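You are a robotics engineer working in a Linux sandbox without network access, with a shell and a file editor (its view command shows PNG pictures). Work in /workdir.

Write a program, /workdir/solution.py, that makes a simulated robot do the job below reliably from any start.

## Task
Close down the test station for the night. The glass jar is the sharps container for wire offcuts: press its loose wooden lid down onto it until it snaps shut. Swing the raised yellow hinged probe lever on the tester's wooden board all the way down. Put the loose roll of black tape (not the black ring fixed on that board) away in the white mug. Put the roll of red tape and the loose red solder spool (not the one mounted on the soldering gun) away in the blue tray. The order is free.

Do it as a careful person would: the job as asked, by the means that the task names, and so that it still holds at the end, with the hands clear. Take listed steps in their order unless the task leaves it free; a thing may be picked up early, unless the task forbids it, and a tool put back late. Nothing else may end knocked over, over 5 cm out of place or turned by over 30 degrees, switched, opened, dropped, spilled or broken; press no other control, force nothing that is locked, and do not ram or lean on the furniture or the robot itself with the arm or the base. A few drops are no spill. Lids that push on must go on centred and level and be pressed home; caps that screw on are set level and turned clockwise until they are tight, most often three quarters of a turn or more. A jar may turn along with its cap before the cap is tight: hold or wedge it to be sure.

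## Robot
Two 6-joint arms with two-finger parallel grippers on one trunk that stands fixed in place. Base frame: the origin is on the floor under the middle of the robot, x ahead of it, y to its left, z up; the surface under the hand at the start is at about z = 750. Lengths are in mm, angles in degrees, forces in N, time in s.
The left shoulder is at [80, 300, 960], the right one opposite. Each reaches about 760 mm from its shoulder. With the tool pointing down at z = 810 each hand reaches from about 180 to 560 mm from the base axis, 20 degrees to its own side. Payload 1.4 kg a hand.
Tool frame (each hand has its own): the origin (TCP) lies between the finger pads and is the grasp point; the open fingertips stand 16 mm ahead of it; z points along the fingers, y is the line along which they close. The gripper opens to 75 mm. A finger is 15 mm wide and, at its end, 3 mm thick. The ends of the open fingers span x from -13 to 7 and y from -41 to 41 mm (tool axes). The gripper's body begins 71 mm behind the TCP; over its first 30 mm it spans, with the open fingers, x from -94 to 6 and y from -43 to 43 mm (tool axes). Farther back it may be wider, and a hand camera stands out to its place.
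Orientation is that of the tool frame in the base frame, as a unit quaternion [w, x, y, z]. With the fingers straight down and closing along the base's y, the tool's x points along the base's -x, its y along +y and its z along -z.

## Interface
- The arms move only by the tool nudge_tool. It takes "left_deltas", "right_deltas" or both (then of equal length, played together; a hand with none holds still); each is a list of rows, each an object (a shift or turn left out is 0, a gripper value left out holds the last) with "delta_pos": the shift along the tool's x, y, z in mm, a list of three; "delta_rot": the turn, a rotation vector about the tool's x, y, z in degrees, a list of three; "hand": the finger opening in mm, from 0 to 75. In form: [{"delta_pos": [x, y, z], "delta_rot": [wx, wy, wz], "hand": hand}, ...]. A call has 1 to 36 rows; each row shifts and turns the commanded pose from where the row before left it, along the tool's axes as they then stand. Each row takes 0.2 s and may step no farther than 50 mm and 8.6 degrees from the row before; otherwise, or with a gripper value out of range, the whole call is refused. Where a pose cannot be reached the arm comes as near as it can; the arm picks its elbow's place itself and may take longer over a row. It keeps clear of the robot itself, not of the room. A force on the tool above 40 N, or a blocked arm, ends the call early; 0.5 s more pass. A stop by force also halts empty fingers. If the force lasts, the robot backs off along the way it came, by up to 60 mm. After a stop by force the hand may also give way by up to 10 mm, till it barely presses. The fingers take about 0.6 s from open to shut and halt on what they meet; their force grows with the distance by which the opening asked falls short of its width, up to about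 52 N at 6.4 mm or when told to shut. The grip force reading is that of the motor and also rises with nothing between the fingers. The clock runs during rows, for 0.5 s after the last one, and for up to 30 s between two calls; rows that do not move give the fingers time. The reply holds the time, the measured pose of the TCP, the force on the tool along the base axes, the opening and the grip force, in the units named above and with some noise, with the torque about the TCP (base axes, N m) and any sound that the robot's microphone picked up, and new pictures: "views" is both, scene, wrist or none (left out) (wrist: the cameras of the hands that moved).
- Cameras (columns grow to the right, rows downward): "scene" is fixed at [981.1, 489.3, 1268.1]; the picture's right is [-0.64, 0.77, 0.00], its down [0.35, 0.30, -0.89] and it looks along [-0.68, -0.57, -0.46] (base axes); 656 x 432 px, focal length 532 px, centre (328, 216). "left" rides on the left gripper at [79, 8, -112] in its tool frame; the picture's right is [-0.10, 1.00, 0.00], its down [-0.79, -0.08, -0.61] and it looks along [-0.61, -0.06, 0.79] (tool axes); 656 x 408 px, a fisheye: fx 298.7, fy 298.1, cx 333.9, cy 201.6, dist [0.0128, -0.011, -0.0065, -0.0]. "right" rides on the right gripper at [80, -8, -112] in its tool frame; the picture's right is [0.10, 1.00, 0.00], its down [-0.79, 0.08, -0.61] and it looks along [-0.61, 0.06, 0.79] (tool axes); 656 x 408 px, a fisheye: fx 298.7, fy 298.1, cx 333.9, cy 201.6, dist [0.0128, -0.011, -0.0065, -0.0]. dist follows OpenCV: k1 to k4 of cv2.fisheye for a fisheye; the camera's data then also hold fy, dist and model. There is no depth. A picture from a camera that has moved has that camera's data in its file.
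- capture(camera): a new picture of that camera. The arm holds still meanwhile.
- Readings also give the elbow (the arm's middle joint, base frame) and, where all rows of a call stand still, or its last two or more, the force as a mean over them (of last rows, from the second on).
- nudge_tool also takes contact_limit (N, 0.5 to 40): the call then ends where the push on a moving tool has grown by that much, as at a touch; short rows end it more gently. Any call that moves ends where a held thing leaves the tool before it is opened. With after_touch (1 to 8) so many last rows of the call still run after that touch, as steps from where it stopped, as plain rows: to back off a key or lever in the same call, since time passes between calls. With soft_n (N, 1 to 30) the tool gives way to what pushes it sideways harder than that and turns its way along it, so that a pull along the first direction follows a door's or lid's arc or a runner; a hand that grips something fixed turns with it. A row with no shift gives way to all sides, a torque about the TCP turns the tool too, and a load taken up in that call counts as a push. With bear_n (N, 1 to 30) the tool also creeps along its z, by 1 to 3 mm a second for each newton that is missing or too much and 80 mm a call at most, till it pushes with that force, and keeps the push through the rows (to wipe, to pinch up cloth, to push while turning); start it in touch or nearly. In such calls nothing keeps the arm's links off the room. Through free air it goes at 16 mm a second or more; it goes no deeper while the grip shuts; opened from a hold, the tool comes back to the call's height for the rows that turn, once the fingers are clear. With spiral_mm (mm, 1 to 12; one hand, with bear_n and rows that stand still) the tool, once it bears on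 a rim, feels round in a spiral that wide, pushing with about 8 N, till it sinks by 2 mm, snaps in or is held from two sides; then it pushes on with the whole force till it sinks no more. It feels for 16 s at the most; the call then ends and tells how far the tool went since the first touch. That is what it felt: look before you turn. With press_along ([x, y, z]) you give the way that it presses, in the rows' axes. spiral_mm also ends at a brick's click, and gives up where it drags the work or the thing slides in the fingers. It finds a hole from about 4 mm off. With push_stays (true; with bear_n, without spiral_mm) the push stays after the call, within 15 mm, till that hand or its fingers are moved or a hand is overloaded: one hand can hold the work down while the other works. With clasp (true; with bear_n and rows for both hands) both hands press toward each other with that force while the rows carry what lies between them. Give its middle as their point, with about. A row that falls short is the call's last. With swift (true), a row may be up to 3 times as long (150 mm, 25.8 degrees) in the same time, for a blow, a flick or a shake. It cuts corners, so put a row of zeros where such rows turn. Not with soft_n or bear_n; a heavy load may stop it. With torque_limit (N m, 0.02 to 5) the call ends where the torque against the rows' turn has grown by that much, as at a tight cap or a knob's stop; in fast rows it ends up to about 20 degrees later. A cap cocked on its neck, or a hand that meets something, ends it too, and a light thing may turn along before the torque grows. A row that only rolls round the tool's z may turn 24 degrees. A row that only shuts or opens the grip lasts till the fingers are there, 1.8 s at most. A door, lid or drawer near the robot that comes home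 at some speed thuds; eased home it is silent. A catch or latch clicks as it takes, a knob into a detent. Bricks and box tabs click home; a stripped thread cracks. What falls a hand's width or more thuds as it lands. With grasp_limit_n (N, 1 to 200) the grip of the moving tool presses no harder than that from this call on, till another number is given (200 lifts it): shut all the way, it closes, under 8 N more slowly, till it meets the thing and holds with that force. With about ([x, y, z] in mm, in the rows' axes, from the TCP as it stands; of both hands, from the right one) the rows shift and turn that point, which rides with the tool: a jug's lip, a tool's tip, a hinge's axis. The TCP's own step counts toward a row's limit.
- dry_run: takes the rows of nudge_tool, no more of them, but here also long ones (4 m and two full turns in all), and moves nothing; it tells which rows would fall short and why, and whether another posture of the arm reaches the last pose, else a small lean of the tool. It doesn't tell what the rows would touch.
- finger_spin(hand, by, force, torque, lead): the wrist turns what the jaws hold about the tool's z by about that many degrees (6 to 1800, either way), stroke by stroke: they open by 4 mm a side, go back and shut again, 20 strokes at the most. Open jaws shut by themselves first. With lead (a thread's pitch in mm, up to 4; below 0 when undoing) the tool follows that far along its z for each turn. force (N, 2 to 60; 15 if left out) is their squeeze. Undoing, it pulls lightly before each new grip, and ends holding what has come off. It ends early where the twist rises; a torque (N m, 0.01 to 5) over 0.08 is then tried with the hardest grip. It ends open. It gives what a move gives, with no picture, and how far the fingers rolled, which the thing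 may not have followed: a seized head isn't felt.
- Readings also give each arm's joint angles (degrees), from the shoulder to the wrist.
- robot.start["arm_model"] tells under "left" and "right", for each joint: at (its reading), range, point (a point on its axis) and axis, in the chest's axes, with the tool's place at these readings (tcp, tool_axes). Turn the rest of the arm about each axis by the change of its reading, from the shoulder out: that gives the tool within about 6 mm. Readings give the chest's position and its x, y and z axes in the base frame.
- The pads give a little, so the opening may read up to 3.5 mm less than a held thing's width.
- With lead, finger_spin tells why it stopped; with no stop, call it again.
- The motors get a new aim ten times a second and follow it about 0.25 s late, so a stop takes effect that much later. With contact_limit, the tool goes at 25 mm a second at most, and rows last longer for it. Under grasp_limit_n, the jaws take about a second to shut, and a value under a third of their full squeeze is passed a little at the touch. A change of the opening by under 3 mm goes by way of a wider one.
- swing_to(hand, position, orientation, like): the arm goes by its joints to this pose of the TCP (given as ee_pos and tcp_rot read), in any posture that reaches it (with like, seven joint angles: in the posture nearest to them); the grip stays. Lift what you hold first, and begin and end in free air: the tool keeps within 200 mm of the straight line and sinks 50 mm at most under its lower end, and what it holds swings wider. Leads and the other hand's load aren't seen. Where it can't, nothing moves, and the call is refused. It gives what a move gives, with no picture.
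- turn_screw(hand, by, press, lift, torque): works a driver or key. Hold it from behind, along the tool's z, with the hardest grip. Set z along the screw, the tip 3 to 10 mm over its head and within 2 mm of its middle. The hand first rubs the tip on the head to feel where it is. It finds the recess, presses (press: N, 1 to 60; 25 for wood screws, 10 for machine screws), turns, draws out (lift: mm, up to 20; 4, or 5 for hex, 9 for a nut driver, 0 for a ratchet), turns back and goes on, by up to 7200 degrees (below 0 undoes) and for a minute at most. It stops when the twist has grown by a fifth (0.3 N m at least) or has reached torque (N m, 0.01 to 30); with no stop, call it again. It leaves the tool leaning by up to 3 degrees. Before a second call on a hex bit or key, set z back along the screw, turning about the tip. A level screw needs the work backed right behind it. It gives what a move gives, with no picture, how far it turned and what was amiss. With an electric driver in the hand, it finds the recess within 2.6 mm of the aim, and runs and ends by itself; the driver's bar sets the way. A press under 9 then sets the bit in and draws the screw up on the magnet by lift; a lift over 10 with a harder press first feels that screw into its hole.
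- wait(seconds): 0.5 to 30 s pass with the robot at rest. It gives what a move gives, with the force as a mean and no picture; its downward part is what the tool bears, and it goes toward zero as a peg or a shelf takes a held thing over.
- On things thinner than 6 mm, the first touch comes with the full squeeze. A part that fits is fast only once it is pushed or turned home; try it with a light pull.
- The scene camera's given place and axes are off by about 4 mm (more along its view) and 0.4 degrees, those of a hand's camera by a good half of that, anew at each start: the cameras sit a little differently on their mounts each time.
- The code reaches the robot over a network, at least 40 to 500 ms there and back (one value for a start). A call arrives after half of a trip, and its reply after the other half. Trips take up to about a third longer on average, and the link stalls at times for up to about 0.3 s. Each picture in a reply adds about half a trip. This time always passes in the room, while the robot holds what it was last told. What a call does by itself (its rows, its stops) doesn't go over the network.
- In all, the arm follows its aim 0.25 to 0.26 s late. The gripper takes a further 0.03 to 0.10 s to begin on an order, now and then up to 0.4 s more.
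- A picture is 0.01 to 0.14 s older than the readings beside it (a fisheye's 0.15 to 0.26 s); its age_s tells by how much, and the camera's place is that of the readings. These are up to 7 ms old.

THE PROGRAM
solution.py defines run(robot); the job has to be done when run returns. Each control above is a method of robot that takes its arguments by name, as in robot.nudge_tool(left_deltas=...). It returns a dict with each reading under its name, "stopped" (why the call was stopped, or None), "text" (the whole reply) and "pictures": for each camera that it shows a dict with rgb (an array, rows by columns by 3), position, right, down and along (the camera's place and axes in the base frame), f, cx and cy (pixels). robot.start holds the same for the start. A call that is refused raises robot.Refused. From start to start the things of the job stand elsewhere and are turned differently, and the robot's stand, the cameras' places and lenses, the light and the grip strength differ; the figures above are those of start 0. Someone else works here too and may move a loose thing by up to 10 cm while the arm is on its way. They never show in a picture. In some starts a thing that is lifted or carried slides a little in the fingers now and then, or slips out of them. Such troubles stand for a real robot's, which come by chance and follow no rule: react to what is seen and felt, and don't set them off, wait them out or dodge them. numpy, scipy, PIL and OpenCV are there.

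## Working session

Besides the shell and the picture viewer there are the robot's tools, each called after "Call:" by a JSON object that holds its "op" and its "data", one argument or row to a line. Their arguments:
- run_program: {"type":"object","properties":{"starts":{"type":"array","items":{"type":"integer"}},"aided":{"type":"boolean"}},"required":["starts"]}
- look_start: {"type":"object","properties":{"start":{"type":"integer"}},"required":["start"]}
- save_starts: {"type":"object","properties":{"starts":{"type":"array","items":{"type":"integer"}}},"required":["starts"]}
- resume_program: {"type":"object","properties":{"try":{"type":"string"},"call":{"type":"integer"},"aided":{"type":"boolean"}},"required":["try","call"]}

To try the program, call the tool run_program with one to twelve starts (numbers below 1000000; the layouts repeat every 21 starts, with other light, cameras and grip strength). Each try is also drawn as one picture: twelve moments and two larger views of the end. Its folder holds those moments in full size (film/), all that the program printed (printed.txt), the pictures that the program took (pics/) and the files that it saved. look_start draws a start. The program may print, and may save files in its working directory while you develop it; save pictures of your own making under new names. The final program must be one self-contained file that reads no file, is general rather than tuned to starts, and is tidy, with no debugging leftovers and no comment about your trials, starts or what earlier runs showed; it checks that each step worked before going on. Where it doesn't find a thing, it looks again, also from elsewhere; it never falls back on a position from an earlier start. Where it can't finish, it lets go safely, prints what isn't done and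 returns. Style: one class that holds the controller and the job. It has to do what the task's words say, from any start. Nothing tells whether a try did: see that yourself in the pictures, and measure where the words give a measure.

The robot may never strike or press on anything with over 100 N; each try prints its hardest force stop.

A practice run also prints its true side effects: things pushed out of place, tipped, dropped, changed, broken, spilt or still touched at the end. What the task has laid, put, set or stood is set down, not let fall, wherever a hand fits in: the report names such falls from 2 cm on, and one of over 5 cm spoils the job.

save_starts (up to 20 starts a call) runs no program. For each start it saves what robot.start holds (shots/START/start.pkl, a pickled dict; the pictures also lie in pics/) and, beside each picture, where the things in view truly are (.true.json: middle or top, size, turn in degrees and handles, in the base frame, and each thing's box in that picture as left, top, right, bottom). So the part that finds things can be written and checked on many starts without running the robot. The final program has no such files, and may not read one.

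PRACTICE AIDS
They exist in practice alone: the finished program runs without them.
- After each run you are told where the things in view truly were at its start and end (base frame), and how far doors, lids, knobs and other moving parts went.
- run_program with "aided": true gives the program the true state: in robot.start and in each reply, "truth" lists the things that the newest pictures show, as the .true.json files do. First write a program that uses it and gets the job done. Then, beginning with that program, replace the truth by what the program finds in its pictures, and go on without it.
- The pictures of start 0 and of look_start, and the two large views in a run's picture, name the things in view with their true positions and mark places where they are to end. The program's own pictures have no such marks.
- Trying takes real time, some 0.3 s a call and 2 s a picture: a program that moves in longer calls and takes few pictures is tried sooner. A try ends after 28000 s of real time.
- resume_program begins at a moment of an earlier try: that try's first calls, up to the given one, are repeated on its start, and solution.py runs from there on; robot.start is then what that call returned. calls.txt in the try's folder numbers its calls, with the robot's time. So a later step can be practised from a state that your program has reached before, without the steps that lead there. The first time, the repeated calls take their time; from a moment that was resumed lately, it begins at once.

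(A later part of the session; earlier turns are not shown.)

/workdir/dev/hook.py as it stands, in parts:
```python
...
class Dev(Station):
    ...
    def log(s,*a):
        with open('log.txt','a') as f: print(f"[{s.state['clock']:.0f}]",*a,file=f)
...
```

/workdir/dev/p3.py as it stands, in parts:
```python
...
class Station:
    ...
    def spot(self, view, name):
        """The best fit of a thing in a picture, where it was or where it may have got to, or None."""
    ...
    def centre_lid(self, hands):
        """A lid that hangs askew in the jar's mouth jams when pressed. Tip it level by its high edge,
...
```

```bash
cd /workdir/runs; for s in 78 82; do echo == $s; sed -n '1,/===== lever/p' 024_start$s/log.txt | cut -c1-230 | grep -v "rest/\|look_out" ; done
```

```text
== 78
[0] ===== survey
[5] LOOK 1 right red t:0.55(6,-7,0) spool:0.62(7,-13,0) lid:0.52(4,-10,-2) s19@44 tray:0.66(2,-4,-0) lever:0.56(-5,-10,-0)
[12] LOOK 2 left red t:0.74(2,-4,0) black:0.79(6,-5,0) spool:0.67(2,-5,0) mug:0.67(8,-7,0) lid:0.61(1,-5,-1) s20@64 tray:0.75(1,-2,-0) lever:0.48(-1,-3,-0)
[12] ===== lid
[16] LOOK 3 scene red t:0.67(3,0,0) black:0.80(3,3,0) spool:0.69(1,1,-0) mug:0.72(6,2,0) lid:0.75(3,-0,-1) s21@55 lever:0.66(5,2,-0) TRUE lid [527. -67. 844.] 19 jar [530. -64. 792.]
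[19] close_lid/centre_lid/grip r 1 aim [ 300. -330.  980.] err [4.2 1.8 1.3] w 0.0
[22] close_lid/centre_lid/travel/cross r 13 aim [ 492.2 -122.3  968.9] err [-1.3 -2.2  0.4] w 0.0
[22] LOOK 4 right red t:0.55(3,1,0) black:0.57(3,4,0) spool:0.65(1,2,0) mug:0.45(6,4,0) lid:0.65(4,1,-1) s18@49 tray:0.66(5,-0,-0) TRUE lid [527. -67. 844.] 19 jar [530. -64. 792.]
[25] centre_lid/close_in/settle r 4 aim [ 501.9 -105.6  916.6] err [-0.6  0.2 -1.2] w 0.0
[25] LOOK 5 right red t:0.55(3,1,0) spool:0.67(1,2,0) mug:0.39(6,4,1) lid:0.64(3,1,-1) s18@47 tray:0.58(5,-0,-0) TRUE lid [527. -67. 844.] 19 jar [530. -64. 792.]
[29] close_lid/centre_lid/settle r 6 aim [507.9 -95.6 888.8] err [-0.5 -0.3 -0.1] w 0.0
[32] close_lid/centre_lid r 9 aim [ 503.5 -101.4  873.4] err [1.5 1.4 4.1] w 0.0
[33] close_lid/centre_lid/bear r 3 aim [ 503.5 -101.4  877.6] err [-3.2 -1.7 -3. ] w 0.0
[34] close_lid/centre_lid/bear r 2 aim [ 503.5 -101.4  874.5] err [ -6.6  -3.1 -11.2] w 0.0
[36] close_lid/centre_lid/bear r 7 aim [505.9 -98.2 863.2] err [-9.6 -3.8 -1.9] w 0.0
[37] close_lid/centre_lid/bear r 2 aim [507.8 -95.8 861.2] err [-11.2  -5.6  -0. ] w 0.0
[38] close_lid/centre_lid/bear r 2 aim [509.6 -93.5 861. ] err [-12.9  -7.9   0.4] w 0.0
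[39] close_lid/centre_lid/bear r 2 aim [511.4 -91.1 861.3] err [-14.7 -10.    0.2] w 0.0
[40] close_lid/centre_lid/bear r 2 aim [513.2 -88.7 861.4] err [-16.1 -11.9   0.2] w 0.0
[41] close_lid/centre_lid/bear r 2 aim [515.1 -86.3 861.4] err [-16.6 -13.2   0.2] w 0.0
[42] close_lid/centre_lid/bear r 2 aim [516.9 -83.9 861.3] err [-16.4 -13.8   0.2] w 0.0
[44] close_lid/centre_lid/bear r 2 aim [518.7 -81.6 861.3] err [-13.9 -12.5   0.1] w 0.0
[44] close_lid/centre_lid/bear r 2 aim [520.5 -79.2 861.2] err [-13.  -12.5   0.3] w 0.0
[46] close_lid/centre_lid/bear r 2 aim [522.4 -76.8 861.3] err [-13.7 -13.8   0.2] w 0.0
[47] close_lid/centre_lid/bear r 2 aim [524.2 -74.4 861.4] err [-11.2 -12.    0.2] w 0.0
[48] close_lid/centre_lid r 5 aim [508.1 -92.7 891.6] err [0.  0.4 0.5] w 0.0 heard: snap
[48] PLACE lid [530.1 -66.4 843.4] -> [533.8 -61.6 839. ] (8, 8, 4)
[49] close_lid/press_lid/grip r 1 aim [508.1 -92.7 891.6] err [0.  0.4 0.2] w 0.0
[52] close_lid/press_lid/travel/cross r 9 aim [508.6 -74.3 948.6] err [ 0.7 -1.9 -1.9] w 0.0
[52] LOOK 6 right red t:0.62(1,0,0) black:0.73(1,2,0) spool:0.62(-0,1,0) lid:0.65(-1,-2,3) s1@34 lever:0.57(3,2,-0) TRUE lid [548. -47. 838.] 0 jar [548. -47. 792.]
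[56] press_lid/close_in/settle r 4 aim [533.8 -56.  913.1] err [ -8.4  -4.4 -15.1] w 0.0
[56] press_lid/close_in/settle r 1 aim [533.8 -56.  913.1] err [ -9.5  -5.5 -18.4] w 0.0
[56] TROUBLE lid RuntimeError('something is in the way')
[56] ===== recovery
[58] recover r 6 aim [519.3 -63.3 985.4] err [ -0.4  -1.8 -59.9] w 0.0
[58] ===== lid
[62] LOOK 7 scene red t:0.68(1,1,0) black:0.80(1,3,0) spool:0.69(-1,2,0) mug:0.72(4,3,1) lid:0.71(1,-1,1) s2@47 lever:0.67(3,2,-0) TRUE lid [548. -47. 838.] 0 jar [548. -47. 792.]
[64] close_lid/press_lid/grip r 1 aim [ 300. -330.  980.] err [ 2.5 -0.1  1.5] w 0.0
[68] close_lid/press_lid/travel/cross r 15 aim [519.2 -63.1 947.4] err [-0.8 -1.7 -1.6] w 0.0
[68] LOOK 8 right red t:0.64(1,1,0) black:0.74(1,3,0) spool:0.63(-1,2,0) mug:0.35(3,2,1) lid:0.66(1,-0,2) s1@30 lever:0.65(3,3,-0) TRUE lid [548. -47. 838.] 0 jar [548. -47. 792.]
[72] press_lid/close_in/settle r 3 aim [533.2 -55.5 910.7] err [-1.3 -0.8 -5.4] w 0.0
[72] press_lid/close_in/settle r 1 aim [533.2 -55.5 910.7] err [-1.1 -0.8 -3.8] w 0.0
[73] press_lid/close_in/settle r 1 aim [533.2 -55.5 910.7] err [ 0.3 -0.2  0.3] w 0.0
[73] LOOK 9 right red t:0.61(1,1,0) black:0.74(1,3,0) spool:0.64(-0,2,0) lid:0.56(2,0,2) s1@28 lever:0.43(4,3,-0) TRUE lid [548. -47. 838.] 0 jar [548. -47. 792.]
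[77] close_lid/press_lid/settle r 3 aim [548.7 -47.5 881. ] err [-1.8 -1.  -2.3] w 0.0
[78] close_lid/press_lid/settle r 1 aim [548.7 -47.5 881. ] err [-0.5 -0.   0.3] w 0.0
[79] close_lid/press_lid r 3 aim [548.7 -47.5 869. ] err [0.5 0.5 2.3] w 0.0
[80] close_lid/press_lid/bear r 2 aim [548.7 -47.5 871.4] err [-1.8 -0.6 -2.8] w 0.0
[81] close_lid/press_lid/bear r 2 aim [548.7 -47.5 868.5] err [-1.9 -1.1 -1.5] w 0.0
[82] close_lid/press_lid/bear r 1 aim [548.7 -47.5 867. ] err [-3.3  0.3 -1. ] w 0.0
[83] close_lid/press_lid/bear r 2 aim [548.7 -47.5 865.9] err [-0.  -0.8  3.3] w 0.0
[85] close_lid/press_lid r 6 aim [522.  -61.2 943.2] err [1.2 0.  2. ] w 0.0
[85] LOOK 10 right red t:0.50(1,1,0) black:0.73(1,3,0) spool:0.60(-0,2,0) mug:0.35(3,2,1) lid:0.63(2,0,2) s1@29 lever:0.61(4,3,-0) TRUE lid [548. -47. 838.] 0 jar [548. -47. 792.]
[85] ===== lever
== 82
[0] ===== survey
[5] LOOK 1 right red t:0.63(20,17,0) black:0.58(39,28,0) spool:0.69(26,21,0) lid:0.52(24,16,-2) s13@53 tray:0.77(14,14,0) lever:0.57(16,6,0)
[12] LOOK 2 left red t:0.65(7,2,0) black:0.75(13,5,0) spool:0.64(8,3,-0) mug:0.57(15,1,0) lid:0.70(9,2,-1) s19@54 tray:0.66(7,3,-0) lever:0.46(9,-0,-0)
[12] ===== lid
[16] LOOK 3 scene red t:0.68(1,-0,0) black:0.81(4,0,0) spool:0.70(2,-0,-0) mug:0.72(4,-1,0) lid:0.86(2,-0,-2) s19@48 lever:0.70(-0,-2,-0) TRUE lid [492. -32. 844.] 19 jar [495. -28. 792.]
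[18] close_lid/centre_lid/grip r 1 aim [ 300. -330.  980.] err [-10.6  -2.    2.4] w 0.0
[21] close_lid/centre_lid/travel/cross r 13 aim [448.6 -82.8 967.1] err [-0.3 -2.8  0.1] w 0.0
[21] LOOK 4 right red t:0.63(-1,-1,0) black:0.78(1,1,0) spool:0.70(-1,-0,-0) mug:0.47(2,0,0) lid:0.69(-1,-1,-2) s17@47 tray:0.53(-1,-1,-0) TRUE lid [492. -32. 844.] 19 jar [495. -28. 792.]
[24] centre_lid/close_in/settle r 4 aim [458.  -69.5 914.6] err [-1.2 -0.2 -0.7] w 0.0
[24] LOOK 5 right red t:0.62(-2,-1,0) black:0.78(0,1,0) spool:0.71(-2,-0,0) mug:0.44(1,-0,0) lid:0.68(-2,-1,-2) s17@46 tray:0.48(-2,-1,-0) lever:0.40(-2,-1,-0) TRUE lid [492. -32. 844.] 19 jar [495. -28. 792.]
[28] close_lid/centre_lid/settle r 5 aim [464.7 -61.1 886.8] err [ 0.7 -1.5 -0.9] w 0.0
[29] close_lid/centre_lid/settle r 1 aim [464.7 -61.1 886.8] err [-0.1  0.4 -1.4] w 0.0
[31] close_lid/centre_lid r 8 aim [460.2 -66.1 872.3] err [2.2 2.  6. ] w 0.0
[32] close_lid/centre_lid/bear r 4 aim [460.2 -66.1 878.4] err [ -9.1  -4.  -13.1] w 0.0
[34] close_lid/centre_lid/bear r 7 aim [460.2 -66.1 865.1] err [-9.5 -4.1 -3.9] w 0.0
[36] close_lid/centre_lid/bear r 3 aim [462.9 -63.1 861.1] err [-12.5  -6.1  -0.4] w 0.0
[37] close_lid/centre_lid/bear r 2 aim [464.9 -60.9 860.6] err [-14.2  -7.9   0.2] w 0.0
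[38] close_lid/centre_lid/bear r 2 aim [466.9 -58.7 860.6] err [-16.1  -9.7   0. ] w 0.0
[39] close_lid/centre_lid/bear r 2 aim [468.9 -56.4 860.4] err [-17.2 -10.6   0.3] w 0.0
[40] close_lid/centre_lid/bear r 2 aim [471.  -54.2 860.5] err [-16.5 -11.    0. ] w 0.0
[41] close_lid/centre_lid/bear r 2 aim [473.  -52.  860.3] err [-14.7 -10.6   0.5] w 0.0
[42] close_lid/centre_lid/bear r 2 aim [475.  -49.8 860.6] err [-15.4 -11.6   0. ] w 0.0
[43] close_lid/centre_lid/bear r 2 aim [477.  -47.6 860.4] err [-15.7 -12.4   0.3] w 0.0
[44] close_lid/centre_lid/bear r 2 aim [479.  -45.3 860.4] err [-14.5 -11.7   0.2] w 0.0
[45] close_lid/centre_lid/bear r 2 aim [481.  -43.1 860.4] err [-12.9 -11.1   0.2] w 0.0
[47] close_lid/centre_lid r 5 aim [462.7 -60.1 890.7] err [1.4 0.3 2.5] w 0.0
[47] PLACE lid [489.8 -33.4 842.4] -> [493.8 -29.  839. ] (8, 8, 4)
[48] close_lid/press_lid/grip r 1 aim [462.7 -60.1 890.7] err [1.4 0.3 2.4] w 0.0
[50] close_lid/press_lid/travel/cross r 7 aim [474.3 -41.2 950. ] err [-1.2 -0.2  3.4] w 0.0
[50] LOOK 6 right red t:0.69(-5,-2,0) black:0.80(-2,0,0) spool:0.70(-4,-1,0) mug:0.38(-1,-2,0) lid:0.67(-7,-5,3) s0@-15 lever:0.68(-6,-1,-0) TRUE lid [515. -13. 838.] 0 jar [515. -13. 792.]
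[54] press_lid/close_in/settle r 4 aim [497.8 -24.7 913.7] err [1.7 1.1 1.7] w 0.0
[54] press_lid/close_in/settle r 1 aim [497.8 -24.7 913.7] err [-0.7 -0.1 -0.7] w 0.0
[54] LOOK 7 right red t:0.69(-5,-1,0) black:0.80(-2,0,0) spool:0.68(-4,-1,0) lid:0.53(-6,-5,3) s1@-17 lever:0.53(-5,-1,-0) TRUE lid [515. -13. 838.] 0 jar [515. -13. 792.]
[58] close_lid/press_lid/settle r 3 aim [509.4 -17.4 882.3] err [ -8.7  -7.4 -19.8] w 0.0 heard: snap
[58] TROUBLE lid RuntimeError('something is in the way')
[58] ===== recovery
[60] recover r 7 aim [497.6 -25.  867.1] err [0. 0. 0.] w 0.0 stops so far: 1, the hardest at 40 N stopped in row 4 (right hand): the force on the tool passed its limit at 40 N (the readings are from after the stop); the commanded
[60] TROUBLE recovery RuntimeError('stopped in row 4 (right hand): the force on the tool passed its limit at 40 N (the readings are from after the stop); the commanded pose is now the measured one')
[60] ===== recovery
[62] recover r 7 aim [488.9 -30.1 941.1] err [ -9.4  -7.6 -54.9] w 0.0 stops so far: 1, the hardest at 40 N
[62] ===== lid
[66] LOOK 8 scene red t:0.70(-5,-2,0) black:0.81(-3,-0,0) spool:0.70(-5,-1,0) mug:0.72(-2,-2,0) lid:0.80(-3,-3,2) s1@21 lever:0.70(-6,-1,-0) TRUE lid [513. -14. 837.] 0 jar [513. -14. 792.]
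[68] close_lid/press_lid/grip r 1 aim [ 300. -330.  980.] err [ 0.6 -1.2  7.9] w 0.0 stops so far: 1, the hardest at 40 N
[72] close_lid/press_lid/travel/cross r 15 aim [485.8 -31.8 948.7] err [-5.8 -4.8 -1.2] w 0.0 stops so far: 1, the hardest at 40 N
[72] LOOK 9 right red t:0.64(-3,-1,0) black:0.80(-1,0,0) spool:0.70(-3,-1,0) mug:0.45(-1,-1,0) lid:0.66(-2,-2,2) s1@-4 lever:0.46(-4,-0,-0) TRUE lid [513. -14. 837.] 0 jar [513. -14. 792.]
[75] press_lid/close_in/settle r 3 aim [498.3 -24.1 910.5] err [-4.3 -3.6  1.3] w 0.0 stops so far: 1, the hardest at 40 N
[76] press_lid/close_in/settle r 1 aim [498.3 -24.1 910.5] err [-0.4  0.6 -0.1] w 0.0 stops so far: 1, the hardest at 40 N
[76] LOOK 10 right red t:0.60(-4,-1,0) black:0.82(-2,-0,0) spool:0.71(-3,-1,0) mug:0.37(-2,-2,0) lid:0.58(-3,-2,2) s2@17 lever:0.41(-4,-0,-0) TRUE lid [513. -14. 837.] 0 jar [513. -14. 792.]
[80] close_lid/press_lid/settle r 3 aim [510.  -16.5 880. ] err [-3.5 -1.   0.8] w 0.0 stops so far: 1, the hardest at 40 N
[81] close_lid/press_lid/settle r 1 aim [510.  -16.5 880. ] err [-2.3 -1.   0.6] w 0.0 stops so far: 1, the hardest at 40 N
[82] close_lid/press_lid/settle r 1 aim [510.  -16.5 880. ] err [1.5 1.2 1. ] w 0.0 stops so far: 1, the hardest at 40 N
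[83] close_lid/press_lid/settle r 1 aim [510.  -16.5 880. ] err [0.3 0.7 0.4] w 0.0 stops so far: 1, the hardest at 40 N
[84] close_lid/press_lid r 3 aim [510.  -16.5 868. ] err [-0.8  0.5 -1.5] w 0.0 stops so far: 1, the hardest at 40 N
[85] close_lid/press_lid/bear r 1 aim [510.  -16.5 866.4] err [-0.5 -0.2 -1.8] w 0.0 stops so far: 1, the hardest at 40 N
[86] close_lid/press_lid/bear r 1 aim [510.  -16.5 864.6] err [-1.1 -0.2 -1.6] w 0.0 stops so far: 1, the hardest at 40 N
[87] close_lid/press_lid/bear r 1 aim [510.  -16.5 863.1] err [-1.1 -0.2 -1.7] w 0.0 stops so far: 1, the hardest at 40 N
[88] close_lid/press_lid/bear r 2 aim [510.  -16.5 861.4] err [-0.  -0.9  3.8] w 0.0 stops so far: 1, the hardest at 40 N
[90] close_lid/press_lid r 7 aim [487.9 -30.4 943.6] err [1.7 0.7 0.2] w 0.0 stops so far: 1, the hardest at 40 N
[90] LOOK 11 right red t:0.61(-4,-1,0) black:0.82(-2,-0,0) spool:0.71(-3,-1,0) mug:0.42(-2,-2,0) lid:0.65(-3,-2,2) s1@-1 TRUE lid [513. -14. 837.] 0 jar [513. -14. 792.]
[90] ===== lever
```

```bash
cd /workdir/dev; cat p2.py
```

```text
# ---------------------------------------------------------------------------- the things

# Each colour is a range of (red - green) / sum, of (green - blue) / sum and of brightness,
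# the last as a multiple of the wooden table's.
COLOURS = {
    'red': ((0.17, 1.0), (-0.08, 0.11), (0.25, 9)),
    'blue': ((-1.0, -0.04), (-1.0, -0.06), (0.2, 9)),
    'yellow': ((0.04, 0.26), (0.2, 1.0), (0.3, 9)),
    'white': ((-0.03, 0.07), (-0.015, 0.07), (0.6, 9)),
    'black': ((-0.05, 0.09), (-0.05, 0.09), (-1, 0.85)),
    'dark': ((-1.0, 0.17), (-1.0, 1.0), (-1, 0.36)),
    'lit': ((-1.0, 1.0), (-1.0, 1.0), (0.85, 9)),
    'wood': ((0.03, 0.2), (0.075, 0.22), (0.4, 9)),
    'pale wood': ((0.02, 0.13), (0.085, 0.19), (1.17, 9)),
}
COLOUR_BLUR = (0.04, 0.04, 0.3)
LEVER_RAISED, LEVER_LENGTH = 95, 77.0  # the lever's angle when up, and from its hinge to its peg
TRAY_FLOOR = 3.5


def circle(radius, z, count=40, span=(0, 360)):
    angles = np.radians(np.linspace(*span, count, endpoint=False))
    return np.stack([radius * np.cos(angles), radius * np.sin(angles), np.full(count, float(z))], 1)


def cylinder(radius, low, high):
    return np.concatenate([circle(radius, low), circle(radius, high)])


def make_shape(z, radius, height, edges, spots, turns=(0,), marks=None, slack=(0, 0, 0), **more):
    """A thing about its own origin, which rests at z above the table. Edges are convex outlines with a
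    colour inside (1) or outside (-1) of them. Spots have or lack a colour, and their x points to the
    camera. A search starts from each of the turns, or from those in which the marks show their colour
    best, and may rotate the shape about the base axes by about the slack."""
    return SimpleNamespace(z=TABLE + z, radius=radius, height=height, edges=edges, spots=spots, marks=marks,
                           turns=np.array([rot([0, 0, turn]) for turn in turns]), slack=np.array(slack, float), **more)


def tape_shape(colour):
    return make_shape(
        9.5, 31.0, 19.0, weight=0.4,
        edges=[(cylinder(31, -9.5, 9.5), colour, 1), (circle(20.5, 9.5), colour, -1)],
        spots=[(circle(26, 9.5, 12), colour, True), (circle(19, 9.5, 12), colour, False),
               (circle(40, -9.5, 8, (-90, 110)), colour, False),
               (np.r_[circle(5, 9.5, 3), circle(11, 9.5, 8)], 'lit', False)])


def lever_shape(angle):
    """The lever about its hinge, with the tester's white panel beside it: y is the hinge's axis,
    and the lever swings down toward x."""
    swing = rot([0, -angle, 0])
    return make_shape(
        28.0, 30.0, 120.0, turns=range(0, 360, 8), slack=(0, 0, 8), angle=angle,
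        edges=[(box_points((4, 80.5), (-9.4, 9.4), (-2.6, 2.6)) @ swing.T, 'yellow', 1),
               ((cylinder(5.4, 4, 26) + [LEVER_LENGTH, 0, 0]) @ swing.T, 'black', 1),
               (box_points((-86.5, -12.5), (-212.5, -45), [34.5]), 'white', 1)],
        spots=[(box_points([0], [0], range(15, 80, 10)), 'yellow', True),
               (box_points([0], (-24, 24), (15, 35, 55)), 'yellow', False)],
        marks=(box_points((-76, -62, -36, -22), range(-200, -50, 16), [34.5]), 'white'))


def fingers_shape(opening):
    ends = FINGER[FINGER[:, 0] >= -20]
    return SimpleNamespace(edges=[(finger_points(opening, side, ends), 'black', 1) for side in (1, -1)])


SHAPES = {
    'red tape': tape_shape('red'),
    'black tape': tape_shape('black'),
    'spool': make_shape(
        14.0, 27.0, 28.0, weight=1.8,
        edges=[(cylinder(27, 12, 14), 'red', 1), (cylinder(27, -14, 14), 'red', 1)],
        spots=[(circle(9, 14, 6), 'red', True), (circle(19, 14, 10), 'red', True),
               (circle(38, 14, 8, (70, 320)), 'red', False)]),
    'mug': make_shape(
        47.5, 39.0, 95.0,
        edges=[(cylinder(38.7, -44, 47), 'white', 1), (circle(38.7, 47), 'white', 1)],
        spots=[(box_points([0], (-28, 0, 28), (-25, 0, 25, 45)), 'white', True),
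               (box_points([0], (-50, 50), (-30, 0, 30)), 'white', False)]),
    'lid': make_shape(
        91.0, 46.0, 122.0, slack=(12, 12, 0),
        edges=[(circle(44, 12), 'pale wood', 1), (np.r_[cylinder(45, -2.5, 10.5), circle(43, 12.5)], 'wood', 1)],
        spots=[(np.r_[circle(14, 12, 4), circle(30, 12, 10)], 'pale wood', True),
               (circle(66, 12, 10, (50, 339)), 'pale wood', False)]),
    'tray': make_shape(
        15.0, 115.0, 30.0, turns=range(0, 180, 30), slack=(0, 0, 12),
        edges=[(np.r_[box_points((-94, 94), (-64, 64), [15]), box_points((-90, 90), (-60, 60), [-15])], 'blue', 1)],
        spots=[(np.r_[circle(30, 0, 6), circle(58, 0, 14)], 'blue', True), (circle(125, 0, 12), 'blue', False)]),
    'lever': lever_shape(LEVER_RAISED),
}
# The middle line of the mug's handle, for each direction in which it may point.
HANDLES = np.array([np.array([(52, 0, 33), (63, 0, 28), (70, 0, 18), (71, 0, 5), (66, 0, -8), (56, 0, -17)])
                    @ rot([0, 0, turn]).T for turn in range(0, 360, 6)])
TRAY_RIM = np.r_[box_points(np.linspace(-93, 93, 19), (-63, 63), [0]),
                 box_points((-93, 93), np.linspace(-53, 53, 11), [0])]

# ---------------------------------------------------------------------------- vision


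def project(view, points):
    """Pixels of points, in a pinhole or a fisheye camera."""
    x, y, z = np.moveaxis((points - view.position) @ view.axes.T, -1, 0)
    if view.dist is None:
        scale = 1 / np.maximum(z, 1e-3)
    else:
        radius = np.hypot(x, y) + 1e-9
        angle = np.arctan2(radius, z)
        scale = angle * np.polyval([*view.dist[::-1], 1], angle ** 2) / radius
    return np.stack([x * scale, y * scale], -1) * view.focal + view.centre


def sample(image, pixels):
    """Interpolated values at a two-dimensional array of pixels; zero outside the picture."""
    return cv2.remap(image, np.clip(pixels, -9, 9999).astype(np.float32), None, cv2.INTER_LINEAR)


def make_view(picture):
    """A picture with its camera, a map of each colour and a map of where it shows the scene."""
    rgb = cv2.GaussianBlur(picture['rgb'].astype(np.float32), (0, 0), 0.7)
    view = SimpleNamespace(
        position=np.array(picture['position'], float), rgb=rgb, dist=picture.get('dist'),
        axes=np.array([picture['right'], picture['down'], picture['along']], float),
        focal=np.array([picture['f'], picture.get('fy', picture['f'])]),
        centre=np.array([picture['cx'], picture['cy']]))
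    total = rgb.sum(2)
    reddish, yellowish = np.moveaxis(-np.diff(rgb, axis=2), 2, 0) / (total + 30)
    wooden = (reddish > 0.03) & (reddish < 0.2) & (yellowish > 0.1)
    features = (reddish, yellowish, total / np.median(total[wooden] if wooden.any() else total))
    view.colour = {}
    for name, ranges in COLOURS.items():
        inside = [np.minimum(feature - low, high - feature) / blur
                  for feature, (low, high), blur in zip(features, ranges, COLOUR_BLUR)]
        view.colour[name] = np.clip(np.min(inside, 0) + 0.5, 0, 1).astype(np.float32)
    view.colour['black'] = np.maximum(view.colour['black'], view.colour['dark'])
    view.seen = np.ones(total.shape, np.float32)
    if view.dist is not None:
        rows, columns = np.indices(total.shape)
        view.seen[np.hypot(columns - view.centre[0], rows - view.centre[1]) > 1.06 * view.focal[0]] = 0
    return view


def cover(view, points):
    """Mark the part of a picture that a convex body hides."""
    hull = cv2.convexHull(project(view, points).round().astype(np.int32))
    cv2.fillConvexPoly(view.seen, hull, 0)
    cv2.polylines(view.seen, [hull], True, 0, 5)


def colour_share(view, points, colour, wanted, hidden=None):
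    """For each row of points, the share that has, or lacks, a colour. Hidden points count in part."""
    hidden = hidden or (0.3 if wanted else 0.8)
    pixels = project(view, points)
    seen, has = sample(view.seen, pixels), sample(view.colour[colour], pixels)
    return ((has if wanted else 1 - has) * seen + hidden * (1 - seen)).mean(1)


def spot_score(view, shape, positions):
    """How well the colours fit the shape at each of the positions, from 0 to 1."""
    toward = (view.position - positions) * [1, 1, 0]
    toward /= np.linalg.norm(toward, axis=1, keepdims=True) + 1e-9
    frames = np.stack([toward, np.cross(UP, toward), np.broadcast_to(UP, toward.shape)], 1)
    return np.prod([colour_share(view, positions[:, None] + points @ frames, colour, wanted)
                    for points, colour, wanted in shape.spots], 0)


def likely_turns(view, shape, position):
    """The axes with which a shape at a position best shows its marks."""
    if shape.marks is None:
        return shape.turns
    points, colour = shape.marks
    shares = colour_share(view, position + points @ shape.turns.transpose(0, 2, 1), colour, True)
    return shape.turns[np.argsort(shares)[-4:]]


def slid_tray(view, position, axes):
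    """The best fit of the tray at the place near a position where its blue inside ends at its rim."""
    steps = np.arange(-108, 109, 6.0)
    places, rim = position + box_points(steps, steps, [0]), TRAY_RIM @ axes.T
    inside = colour_share(view, places[:, None] + 0.9 * rim + 15 * UP, 'blue', True, hidden=0.8)
    outside = colour_share(view, places[:, None] + 1.14 * rim + 15 * UP, 'blue', False)
    return fit_shape(view, SHAPES['tray'], places[(inside * outside).argmax()], axes, [7, 7, 2, 1, 1, 6])


def handle_evidence(view, centre):
    """For each way that a mug's handle may point: how much more than what lies beyond it is white."""
    cover(view, centre + cylinder(41, -48, 49))
    pixels, beyond = project(view, centre + HANDLES), project(view, centre + HANDLES * [1.3, 1.3, 1.5])
    white, white_beyond = sample(view.colour['white'], pixels), sample(view.colour['white'], beyond)
    return ((white * (1 - white_beyond) - 0.3 * (1 - white)) * sample(view.seen, pixels)).mean(1)


def outline(view, vertices, count):
    """Evenly spaced points on the silhouette of a convex body, with its outward normals in the picture."""
    pixels = project(view, vertices)
    order = cv2.convexHull(pixels.astype(np.float32), returnPoints=False).ravel()
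    order = np.append(order, order[0])
    length = np.r_[0, np.cumsum(np.linalg.norm(np.diff(pixels[order], axis=0), axis=1))]
    along = (np.arange(count) + 0.5) / count * length[-1]
    points, behind, ahead = (np.stack([np.interp(along + shift, length, c) for c in vertices[order].T], 1)
                             for shift in (0, -1, 1))
    tangents = project(view, ahead) - project(view, behind)
    normals = tangents[:, ::-1] * [1, -1]
    return points, normals / (np.linalg.norm(normals, axis=1, keepdims=True) + 1e-9)


def edge_profiles(view, shape, position, axes, reach):
    """For points on the shape's outlines: how much the picture looks like that edge at each half
    pixel along the normal, whether the point is in view, and how a shift or turn would move it."""
    offsets = np.arange(-2 * reach - 4, 2 * reach + 5) / 2
    profiles, seen, slopes = [], [], []
    for index, (vertices, colour, side) in enumerate(shape.edges):
        points, normals = outline(view, position + vertices @ axes.T, 40 if index else 80)
        normals = normals * side
        pixels = project(view, points)
        line = pixels[:, None] + offsets[:, None] * normals[:, None]
        rgb, has, clear = (sample(image, line) for image in (view.rgb, view.colour[colour], view.seen))
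        contrast = np.linalg.norm(rgb[:, 6:-2] - rgb[:, 2:-6], axis=2)
        profiles.append(has[:, :-8] * (1 - 0.5 * has[:, 8:]) * contrast / (contrast + 20) * clear[:, 4:-4])
        seen.append(clear[:, len(offsets) // 2])
        shift = np.stack([((project(view, points + e) - pixels) * normals).sum(1) for e in np.eye(3)], 1)
        slopes.append(np.c_[shift, np.radians(np.cross(points - position, shift))])
    return np.concatenate(profiles), np.concatenate(seen), np.concatenate(slopes)


def fit_shape(view, shape, position, axes, doubt):
    """Shift and turn a shape till its outlines lie on the picture's edges (cross-entropy search).
    The doubt tells how far off it may be along and about the base axes."""
    rng = np.random.default_rng(0)
    doubt = np.maximum(doubt, 1e-3)
    moved, covariance, reach = np.zeros(6), np.diag(doubt ** 2), 40
    for _ in range(10):
        profiles, seen, slopes = edge_profiles(view, shape, position, axes, reach)
        steps = rng.multivariate_normal(np.zeros(6), covariance, 900, check_valid='ignore')
        moves = steps @ slopes.T
        blur = np.median(moves.std(0))
        profiles = gaussian_filter1d(profiles, max(0.5 * blur, 0.7), axis=1)
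        bins = np.clip(np.rint(2 * (moves + reach)), 0, 4 * reach).astype(int)
        merit = profiles[np.arange(len(slopes)), bins].mean(1)
        merit *= 1 - 0.008 * np.square((moved + steps) / doubt).sum(1)
        best = steps[np.argsort(merit)[-40:]]
        step, covariance = best.mean(0), 1.8 * np.cov(best.T)
        position, axes, moved = position + step[:3], rot(step[3:]) @ axes, moved + step
        reach = int(np.clip(3 * blur + 3, 4, 40))
    profiles, seen, _ = edge_profiles(view, shape, position, axes, 1)
    return SimpleNamespace(position=position, axes=axes, seen=seen.mean(),
                           score=profiles.max(1).sum() / max(seen.sum(), 0.45 * len(seen)))


def find_shape(view, shape, centre, radius, height_doubt):
    """Fits of a shape at the likeliest places within a radius of the centre, best first.
    Places seen at a grazing angle are left out."""
    steps = np.arange(-radius, radius + 1, 6.0)
    places = box_points(centre[0] + steps, centre[1] + steps, [shape.z])
    steep = np.linalg.norm(places[:, :2] - view.position[:2], axis=1) < 2.6 * (view.position[2] - TABLE)
    places = places[steep & (np.linalg.norm(places[:, :2] - centre[:2], axis=1) <= radius)]
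    if len(places) == 0:
        return []
    scores = spot_score(view, shape, places)
    spread, lean = max(shape.radius / 5, height_doubt), 0.3 * height_doubt
    doubt = np.array([spread, spread, height_doubt, *np.hypot(shape.slack, (lean, lean, 0))])
    floor, fits = max(0.12, 0.4 * scores.max()), []
    while scores.max() > floor and len(fits) < 4:
        place = places[scores.argmax()]
        scores[np.linalg.norm(places - place, axis=1) < max(shape.radius, 40)] = 0
        fit = max((fit_shape(view, shape, place, axes, doubt) for axes in likely_turns(view, shape, place)),
                  key=lambda fit: fit.score)
        fit.score *= np.sqrt(spot_score(view, shape, fit.position[None])[0]) * min(1, fit.seen / 0.55)
        fits.append(fit)
    return sorted(fits, key=lambda fit: -fit.score)
```

```bash
cd /workdir/dev; cat > lidlog2.py <<'E'
import re,sys,glob,numpy as np
for run in sys.argv[1:]:
  for f in sorted(glob.glob(f'/workdir/runs/{run}_start*/log.txt')):
    L=open(f).read().split('===== lever')[0].split('\n'); out=[]; low=None; spot=None; jar0=None
    for l in L:
        m=re.search(r'lid:[\d.]+\((.*?)\) s(\d+)@(-?\d+).*TRUE lid \[(.*?)\] (\d+) jar \[(.*?)\]',l)
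        if m:
            jar=np.array(m[6].split(),float); jar0=jar if jar0 is None else jar0
            if out: print(f.split('/')[-2][4:],' '.join(out),f'-> {m[5]}deg jar{np.linalg.norm(jar-jar0):.0f}'); out=[]; spot=None
            low=np.array([np.cos(np.radians(int(m[3]))),np.sin(np.radians(int(m[3]))),0]); s=m[2]
        m=re.search(r'centre_lid(/bear)? \w \d+ aim \[(.*?)\] err \[(.*?)\]',l)
        if m:
            aim=np.array(m[2].split(),float); p=aim+np.array(m[3].split(),float)
            if spot is None: spot=aim; out=[f's{s}']
            if m[1] or len(out)==1: out.append(f"{(p-spot)@low:.0f},{p[2]-spot[2]:.0f}"+('S' if 'snap' in l else '')+('F' if 'passed its' in l else ''))
E
python3 lidlog2.py 021 022 024
```

```text
start53 s19 1,3 -1,2 -2,1 -1,1 -0,1 1,1 2,1 2,1 2,1 4,1 13,-8 -> 0deg jar0
start54 s19 3,6 -7,1 -8,-1 -7,-1 -6,-1 -4,-10 -> 0deg jar0
start55 s18 4,8 -3,5 -4,5 -4,4 -3,4 -3,4 -3,4 -3,4 2,4 8,-5 -> 0deg jar0
start56 s19 2,4 -2,3 -2,2 -4,0 -3,0 -1,1 5,2 5,3 5,2 9,-5F -> 0deg jar0
start56 s1 -1,-1 -5,-6 -5,-7 -> 0deg jar0
start57 s19 1,4 -0,2 -1,2 -3,0 -4,-0 -3,-1 -2,-0 5,-8 -> 0deg jar1
start58 s17 1,6 -2,4 -1,3 1,3 2,3 2,3 2,3 3,3 3,2 3,3 4,3 13,3 19,2 23,2 -> 7deg jar0
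start58 s7 5,8 -5,6 -6,4 -7,3 -6,3 -0,5 0,5 5,4 6,-4 -> 0deg jar0
start59 s19 3,5 -1,4 -2,3 -5,1 -4,1 -3,1 -1,1 5,3 8,-6 -> 0deg jar0
start60 s18 2,5 0,4 0,4 2,3 2,3 2,4 3,3 3,3 4,3 4,3 5,3 10,4 16,-6 -> 0deg jar0
start61 s17 1,5 0,3 0,2 1,2 2,2 2,2 2,2 3,2 3,2 4,2 13,-7 -> 0deg jar0
start62 s19 2,4 -4,-0 -4,-1 -3,-1 -3,-1 -3,-1 -2,-1 3,-10 -> 0deg jar0
start63 s18 2,6 -5,4 -4,4 -3,3 -3,3 -2,3 -1,3 -1,3 -0,3 2,3 11,-6 -> 0deg jar1
start64 s19 3,4 -1,3 -1,2 -4,0 -3,0 -2,1 5,2 5,3 6,2 6,3 13,-7 -> 0deg jar0
start65 s18 3,6 -3,5 -1,4 -0,4 0,4 1,4 1,4 1,3 4,4 6,4 9,4 17,4 22,3 -> 8deg jar0
start65 s8 3,9 -3,6 -2,6 -1,6 -1,6 0,5 0,5 3,5 4,5 9,6 13,-4 -> 0deg jar0
start66 s19 -0,3 -1,2 -1,2 0,1 2,2 2,2 3,2 3,2 4,2 7,2 9,2 18,-7 -> 0deg jar0
start67 s18 2,6 1,5 1,4 3,4 3,4 3,4 4,3 4,3 4,4 5,3 11,4 16,-5 -> 0deg jar0
start68 s17 2,6 -1,4 -0,3 1,3 2,3 2,2 2,2 3,2 4,2 5,2 8,2 14,2 19,2 23,2 -> 8deg jar0
start68 s7 3,8 -1,6 -1,5 1,5 1,4 1,4 2,4 4,5 8,-5 -> 0deg jar0
start69 s18 0,4 -2,2 -0,2 -0,1 0,1 1,1 1,1 2,0 2,0 4,0 11,1 16,-8S -> 0deg jar1
start70 s20 1,4 -6,2 -6,0 -5,0 -5,0 -5,0 0,-9 -> 0deg jar0
start71 s19 3,5 -1,2 -0,2 1,2 2,2 2,2 3,2 3,2 4,2 4,2 8,2 16,-7 -> 0deg jar0
start72 s19 1,4 -6,-6 -9,-19 -9,-23S -> 1deg jar1
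start73 s20 3,4 -4,-0 -5,-1 -4,-1 -4,-1 -3,-1 -0,-1 1,-10F -> 0deg jar0
start74 s19 2,5 -4,2 -7,-0 -6,-1 -6,-1 -5,-0 -4,-0 -0,-3 3,-9 -> 0deg jar0
start75 s18 2,6 -4,4 -3,4 -1,4 -0,4 0,3 1,4 1,4 2,4 10,-6 -> 1deg jar0
start76 s18 2,6 -1,4 -1,3 2,4 2,4 3,3 3,3 4,3 4,3 4,3 6,3 14,-6 -> 0deg jar0
start77 s18 2,5 -3,3 -3,2 -5,1 -3,1 -2,2 3,3 4,3 4,3 6,3 11,-4F -> 0deg jar0
start78 s18 2,4 -3,1 -7,-10 -5,-12 -5,-12 -5,-12 -4,-12 -4,-12 -2,-12 1,-12 6,-12 10,-12 11,-12 17,-12 -> 0deg jar25
start79 s18 3,5 2,5 1,4 2,4 3,4 3,3 4,4 4,3 4,3 5,3 8,3 14,4 21,4 25,3 -> 11deg jar0
start79 s10 2,7 -3,5 -2,4 2,4 2,4 2,5 2,4 3,4 8,5 13,-4 -> 0deg jar0
start80 s19 2,4 -8,-3 -10,-18 -9,-23 -> 0deg jar1
start81 s18 2,6 1,5 -0,4 2,4 2,4 3,4 3,4 4,3 4,4 6,4 13,4 17,-5S -> 0deg jar0
start82 s17 3,6 -9,-7 -10,-11 -9,-12 -9,-11 -8,-12 -7,-12 -3,-12 1,-12 3,-12 5,-12 10,-12 14,-12 -> 0deg jar25
start83 s19 1,2 -4,-2 -6,-4 -5,-4 -3,-14 -> 0deg jar0
```

```bash
cd /workdir/runs; for s in 73 74 75 76 77 78 79 81 82 83; do echo == $s; grep -h "lower_lever r\|lower_lever l\|lower_lever/grip" 024_start$s/log.txt | cut -c1-130 | sed -n '3,6p' ; done; sed -n '/===== lever/,/===== red/p' 024_start80/log.txt | cut -c1-200 | head -24
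```

```text
== 73
[90] lower_lever/grip r 1 aim [ 552.8 -252.9  860.6] err [ 2.1  1.6 -5.2] w 11.8 stops so far: 1, the hardest at 40 N
[96] lower_lever r 26 aim [ 476.3 -178.6  803.7] err [ 8.7 -3.8 10.9] w 11.8 stops so far: 1, the hardest at 40 N
[102] lower_lever r 29 aim [ 476.3 -178.6  803.7] err [ 4.6  0.5 -4.7] w 11.8 stops so far: 1, the hardest at 40 N
[104] lower_lever/grip r 1 aim [ 476.3 -178.6  803.7] err [-1.3 -1.2 -5.2] w 35.8 stops so far: 1, the hardest at 40 N
== 74
[83] lower_lever/grip r 1 aim [ 547.9 -256.4  861. ] err [ 1.5 -0.3 -2.4] w 11.8
[89] lower_lever r 26 aim [ 472.3 -181.2  804.1] err [ 4.9 -1.6  6.6] w 11.8
[95] lower_lever r 29 aim [ 472.3 -181.2  804.1] err [ 3.7 -1.2 -0.3] w 11.8 heard: thud
[96] lower_lever/grip r 1 aim [ 472.3 -181.2  804.1] err [ 1.8 -1.6 -0.6] w 35.7
== 75
[84] lower_lever/grip r 1 aim [ 582.  -222.   860.8] err [ 0.4  1.8 -1.2] w 11.7
[90] lower_lever r 26 aim [ 507.  -146.1  803.9] err [ 2.7 -1.3  6.4] w 11.7
[97] lower_lever r 29 aim [ 507.  -146.1  803.9] err [ 1.3 -1.4  0.4] w 11.7
[98] lower_lever/grip r 1 aim [ 507.  -146.1  803.9] err [ 1.1 -1.4  0.2] w 35.7
== 76
[96] lower_lever/grip r 1 aim [ 536.8 -260.1  860.9] err [-0.3 -0.4 -3.7] w 11.7
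[102] lower_lever r 26 aim [ 461.6 -184.5  804. ] err [ 4.5 -2.3  8.5] w 11.7
[109] lower_lever r 29 aim [ 461.6 -184.5  804. ] err [ 1.9 -1.5 -2.9] w 11.7 heard: thud
[110] lower_lever/grip r 1 aim [ 461.6 -184.5  804. ] err [ 1.7 -1.5 -3. ] w 35.6
== 77
[99] lower_lever/grip r 1 aim [ 547.5 -257.8  861.2] err [-1.5 -0.4 -3.1] w 11.7 stops so far: 1, the hardest at 40 N
[104] lower_lever r 26 aim [ 471.9 -182.6  804.4] err [ 3.2 -2.2  5.9] w 11.9 stops so far: 1, the hardest at 40 N
[111] lower_lever r 29 aim [ 471.9 -182.6  804.4] err [ 1.6 -0.1 -2.1] w 11.9 stops so far: 1, the hardest at 40 N
[112] lower_lever/grip r 1 aim [ 471.9 -182.6  804.4] err [ 1.7 -0.2 -2.1] w 35.9 stops so far: 1, the hardest at 40 N
== 78
[104] lower_lever/grip r 1 aim [ 584.2 -292.6  860.7] err [-0.7 -0.4 -6.7] w 11.5
[110] lower_lever r 26 aim [ 507.3 -218.6  803.8] err [ 8.1 -4.1  9. ] w 11.9
[116] lower_lever r 29 aim [ 507.3 -218.6  803.8] err [ 5.6 -1.4 -3.9] w 11.9 heard: thud
[117] lower_lever/grip r 1 aim [ 507.3 -218.6  803.8] err [ 1.2 -1.  -4.6] w 35.6
== 79
[139] lower_lever/grip r 1 aim [ 539.8 -263.5  860.9] err [-2.1 -1.1 -1.6] w 11.7
[145] lower_lever r 26 aim [ 465.  -187.4  804. ] err [ 0.9 -2.7  4.3] w 11.8
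[152] lower_lever r 29 aim [ 465.  -187.4  804. ] err [-0.4 -1.6 -0.6] w 11.8 heard: thud
[153] lower_lever/grip r 1 aim [ 465.  -187.4  804. ] err [-1.2 -1.7 -0.8] w 35.8
== 81
[75] lower_lever/grip r 1 aim [ 543.2 -260.4  860.9] err [-1.6 -0.2 -4.9] w 11.7
[81] lower_lever r 26 aim [ 468.3 -184.4  804.1] err [ 3.1 -2.5  5.5] w 11.9
[88] lower_lever r 29 aim [ 468.3 -184.4  804.1] err [ 0.8 -0.8 -4. ] w 11.9
[89] lower_lever/grip r 1 aim [ 468.3 -184.4  804.1] err [-2.2 -2.2 -3.9] w 35.8
== 82
[109] lower_lever/grip r 1 aim [ 539.8 -262.7  860.9] err [-0.9 -1.2 -4.2] w 11.6 stops so far: 1, the hardest at 40 N
[115] lower_lever r 26 aim [ 464.7 -187.   804.1] err [6.7 0.  9.5] w 12.0 stops so far: 1, the hardest at 40 N
[121] lower_lever r 29 aim [ 464.7 -187.   804.1] err [ 4.   1.1 -1.4] w 11.6 stops so far: 1, the hardest at 40 N
[122] lower_lever/grip r 1 aim [ 464.7 -187.   804.1] err [ 2.2  0.9 -1.6] w 35.6 stops so far: 1, the hardest at 40 N
== 83
[80] lower_lever/grip r 1 aim [ 550.2 -253.3  860.7] err [1.9 0.2 2.4] w 11.4
[86] lower_lever r 26 aim [ 474.  -178.6  803.9] err [ 4.2 -0.5  3.9] w 11.7
[93] lower_lever r 29 aim [ 474.  -178.6  803.9] err [3.8 0.6 2.8] w 11.7 heard: thud
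[94] lower_lever/grip r 1 aim [ 474.  -178.6  803.9] err [3.4 0.8 2.6] w 35.7
[56] ===== lever
[59] lower_lever/grip r 1 aim [509.2 -74.8 943.5] err [ 0.6 -0.4  4.8] w 42.5
[63] lower_lever/travel/cross r 15 aim [ 496.7 -205.8  936.2] err [0.7 1.6 1.9] w 42.5
[63] LOOK 9 right mug:0.49(-0,2,0) lid:0.68(1,1,1) s1@-13 lever:0.61(-0,3,-0)
[67] lower_lever r 4 aim [ 566.5 -274.9  926.6] err [ 0.7  0.3 -0.5] w 42.5
[68] lower_lever/close_in/settle r 3 aim [ 575.8 -284.   890.9] err [ 2.5 -0.2  2.8] w 42.5
[69] lower_lever/close_in/settle r 1 aim [ 575.8 -284.   890.9] err [1.9 1.3 3.8] w 42.5
[70] lower_lever/close_in/settle r 1 aim [ 575.8 -284.   890.9] err [-0.1  0.8 -1.2] w 42.5
[70] LOOK 10 right lever:0.60(-0,2,-0)
[74] lower_lever/settle r 5 aim [ 583.4 -292.6  860.9] err [-0.9  0.1 -0.9] w 42.5
[76] lower_lever/grip r 1 aim [ 583.4 -292.6  860.9] err [-0.7  1.9 -9.2] w 18.4
[78] lower_lever r 26 aim [ 562.7 -270.1  866.4] err [0. 0. 0.] w 11.9 stopped in row 6 (right hand): the held thing left the tool; the commanded pose is now the measured one
[78] TROUBLE lever RuntimeError('stopped in row 6 (right hand): the held thing left the tool; the commanded pose is now the measured one')
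[78] ===== recovery
[80] recover/grip r 1 aim [ 562.7 -270.1  866.4] err [-0.2  0.5  0.4] w 36.7
[81] recover r 6 aim [ 550.  -258.7  938.4] err [ 1.8 -0.5 -4.2] w 36.7
[81] ===== lever
[82] lower_lever/grip r 1 aim [ 550.  -258.7  938.4] err [ 1.9 -0.4 -3.9] w 41.8
[84] lower_lever/travel/cross r 5 aim [ 496.2 -205.   936.1] err [ 4.7 -1.5 -3.8] w 41.8
[84] LEVER 11 80 true 76.1
[84] PLACE mug [656.    4.9 797.8] -> [725.9  34.6 797.5] (100, 100, 1.0)
[84] PLACE mug [725.9  34.6 797.5] -> [725.9  34.6 797.5] (100, 100, 40.0)
[84] LOOK 12 right mug:0.45(70,30,-28) lid:0.68(1,0,1) s1@-17 lever:0.58(-0,2,-0)
[88] lower_lever r 3 aim [ 552.5 -261.2  931.5] err [ 0.8 -0.1 -5. ] w 41.8
```

```bash
cd /workdir/dev; cat snaps.py; cat t_one.py; cat t_reg.py; grep -h "PLACE" ../runs/02[124]_start*/log.txt | grep "40.0)" | cut -c1-120; grep -c "PLACE.*100, 100" ../runs/024_start*/log.txt | tr '\n' ' '
```

```text
import pickle,glob,cv2,numpy as np,sys
run=sys.argv[1]; ims=[]
for n in sys.argv[2:]:
    f=glob.glob(f'/workdir/runs/{run}/snap_{int(n):03d}_*.pkl')[0]; im=np.ascontiguousarray(pickle.load(open(f,'rb'))['pic']['rgb'][:408,88:568]); cv2.putText(im,n,(5,20),0,.7,(255,255,255),2); ims.append(im)
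while len(ims)%3 and len(ims)>3: ims.append(ims[0]*0)
cv2.imwrite('/workdir/dev/z.png',np.vstack([np.hstack(ims[i:i+3]) for i in range(0,len(ims),3)])[:,:,::-1])
from replay import *
def load(run,n):
    R=Fake(); d=R.d=pickle.load(open(glob.glob(f'/workdir/runs/{run}/snap_{n:03d}_*.pkl')[0],'rb')); R.start=d['state']; S=Station(R)
    for k,v in d['mem'].items(): setattr(S,k,v)
    S.shapes['lever']=lever_shape(d['angle']); S.held=d['held'] and SimpleNamespace(**d['held'])
    return S,d,truths(d['truth'])
if __name__=='__main__':
  for run,n,name in (('019_start44',12,'tray'),('019_start44',13,'tray'),('019_start44',14,'tray'),('019_start47',3,'tray'),('019_start45',13,'tray'),('019_start45',13,'spool'),('019_start46',20,'black tape')):
    S,d,T=load(run,n); v=S.view(d['cam']); sh=SHAPES[name]; th=S.things[name]
    f=S.track(v,name,sh); print(run,n,name,'track %.2f seen %.2f'%(f.score,f.seen),terr(name,f.position,T),end=' ')
    f=fit_shape(v,sh,th.position,th.axes,[30,30,1,0,0,4]); print('wide %.2f seen %.2f'%(f.score,f.seen),terr(name,f.position,T),end=' ')
    print([(round(f.score,2),round(float(f.seen),2),terr(name,f.position,T)) for f in find_shape(v,sh,th.position,125.,0. if d['cam']=='scene' else 5.)])
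"""replay whole runs; report false sightings, misses of the handle, mean scores"""
from replay import *
import collections
for run in sorted(glob.glob('/workdir/runs/'+sys.argv[2]+'_start*'))[int(sys.argv[1])::2]:
    R=Fake(); S=None; sc=collections.defaultdict(list); bad=[]; hs=[]; yaw=None
    for f in sorted(glob.glob(run+'/snap*.pkl')):
        d=R.d=pickle.load(open(f,'rb'))
        if S is None: R.start=d['state']; S=Station(R)
        S.state=d['state']; S.held=d.get('held') and SimpleNamespace(**d['held'])
        if S.held: S.things.pop(S.held.name,None)
        T=truths(d['truth']); S.shapes['lever']=lever_shape(int(T['angle'])) if T.get('angle',95)<94 else S.shapes['lever']
        for k in list(S.things):
            if k in d['mem']['things'] and k in('lid',) and 'lid' in T and abs(S.things[k].position[2]-T['lid'][2])>4 and int(f.split('snap_')[1][:3])>4: S.place(k,d['mem']['things'][k].position,np.eye(3),(8,8,4))
        seen=S.look(d['cam']); E={k:terr(k,S.things[k].position,T) for k in seen}; E={k:e for k,e in E.items() if e is not None}
        for k,v in seen.items(): sc[k].append(v.score)
        if len(E)>1:
            m=np.median(list(E.values()),0); bad+=[(f.split('snap_')[1][:3],k,round(float(seen[k].score),2),(e-m).round().tolist()) for k,e in E.items() if np.linalg.norm(e-m)>(8 if k!='lever' else 12) and int(f.split('snap_')[1][:3])>2]
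        yaw=next((t['yaw'] for t in d['truth'] if t['name']=='mug'),yaw)
        if yaw is not None: hs.append(int((S.handle_votes.argmax()*6-yaw+180)%360-180))
    print(run[-11:],' '.join(f'{k[:3]}{len(v)}:{np.mean(v):.2f}' for k,v in sorted(sc.items())),'handle',hs[2::4],bad,flush=True)
[84] PLACE mug [725.9  34.6 797.5] -> [725.9  34.6 797.5] (100, 100, 40.0)
../runs/024_start73/log.txt:0 ../runs/024_start74/log.txt:0 ../runs/024_start75/log.txt:0 ../runs/024_start76/log.txt:0 ../runs/024_start77/log.txt:0 ../runs/024_start78/log.txt:0 ../runs/024_start79/log.txt:0 ../runs/024_start80/log.txt:3 ../runs/024_start81/log.txt:0 ../runs/024_start82/log.txt:0 ../runs/024_start83/log.txt:0 
```

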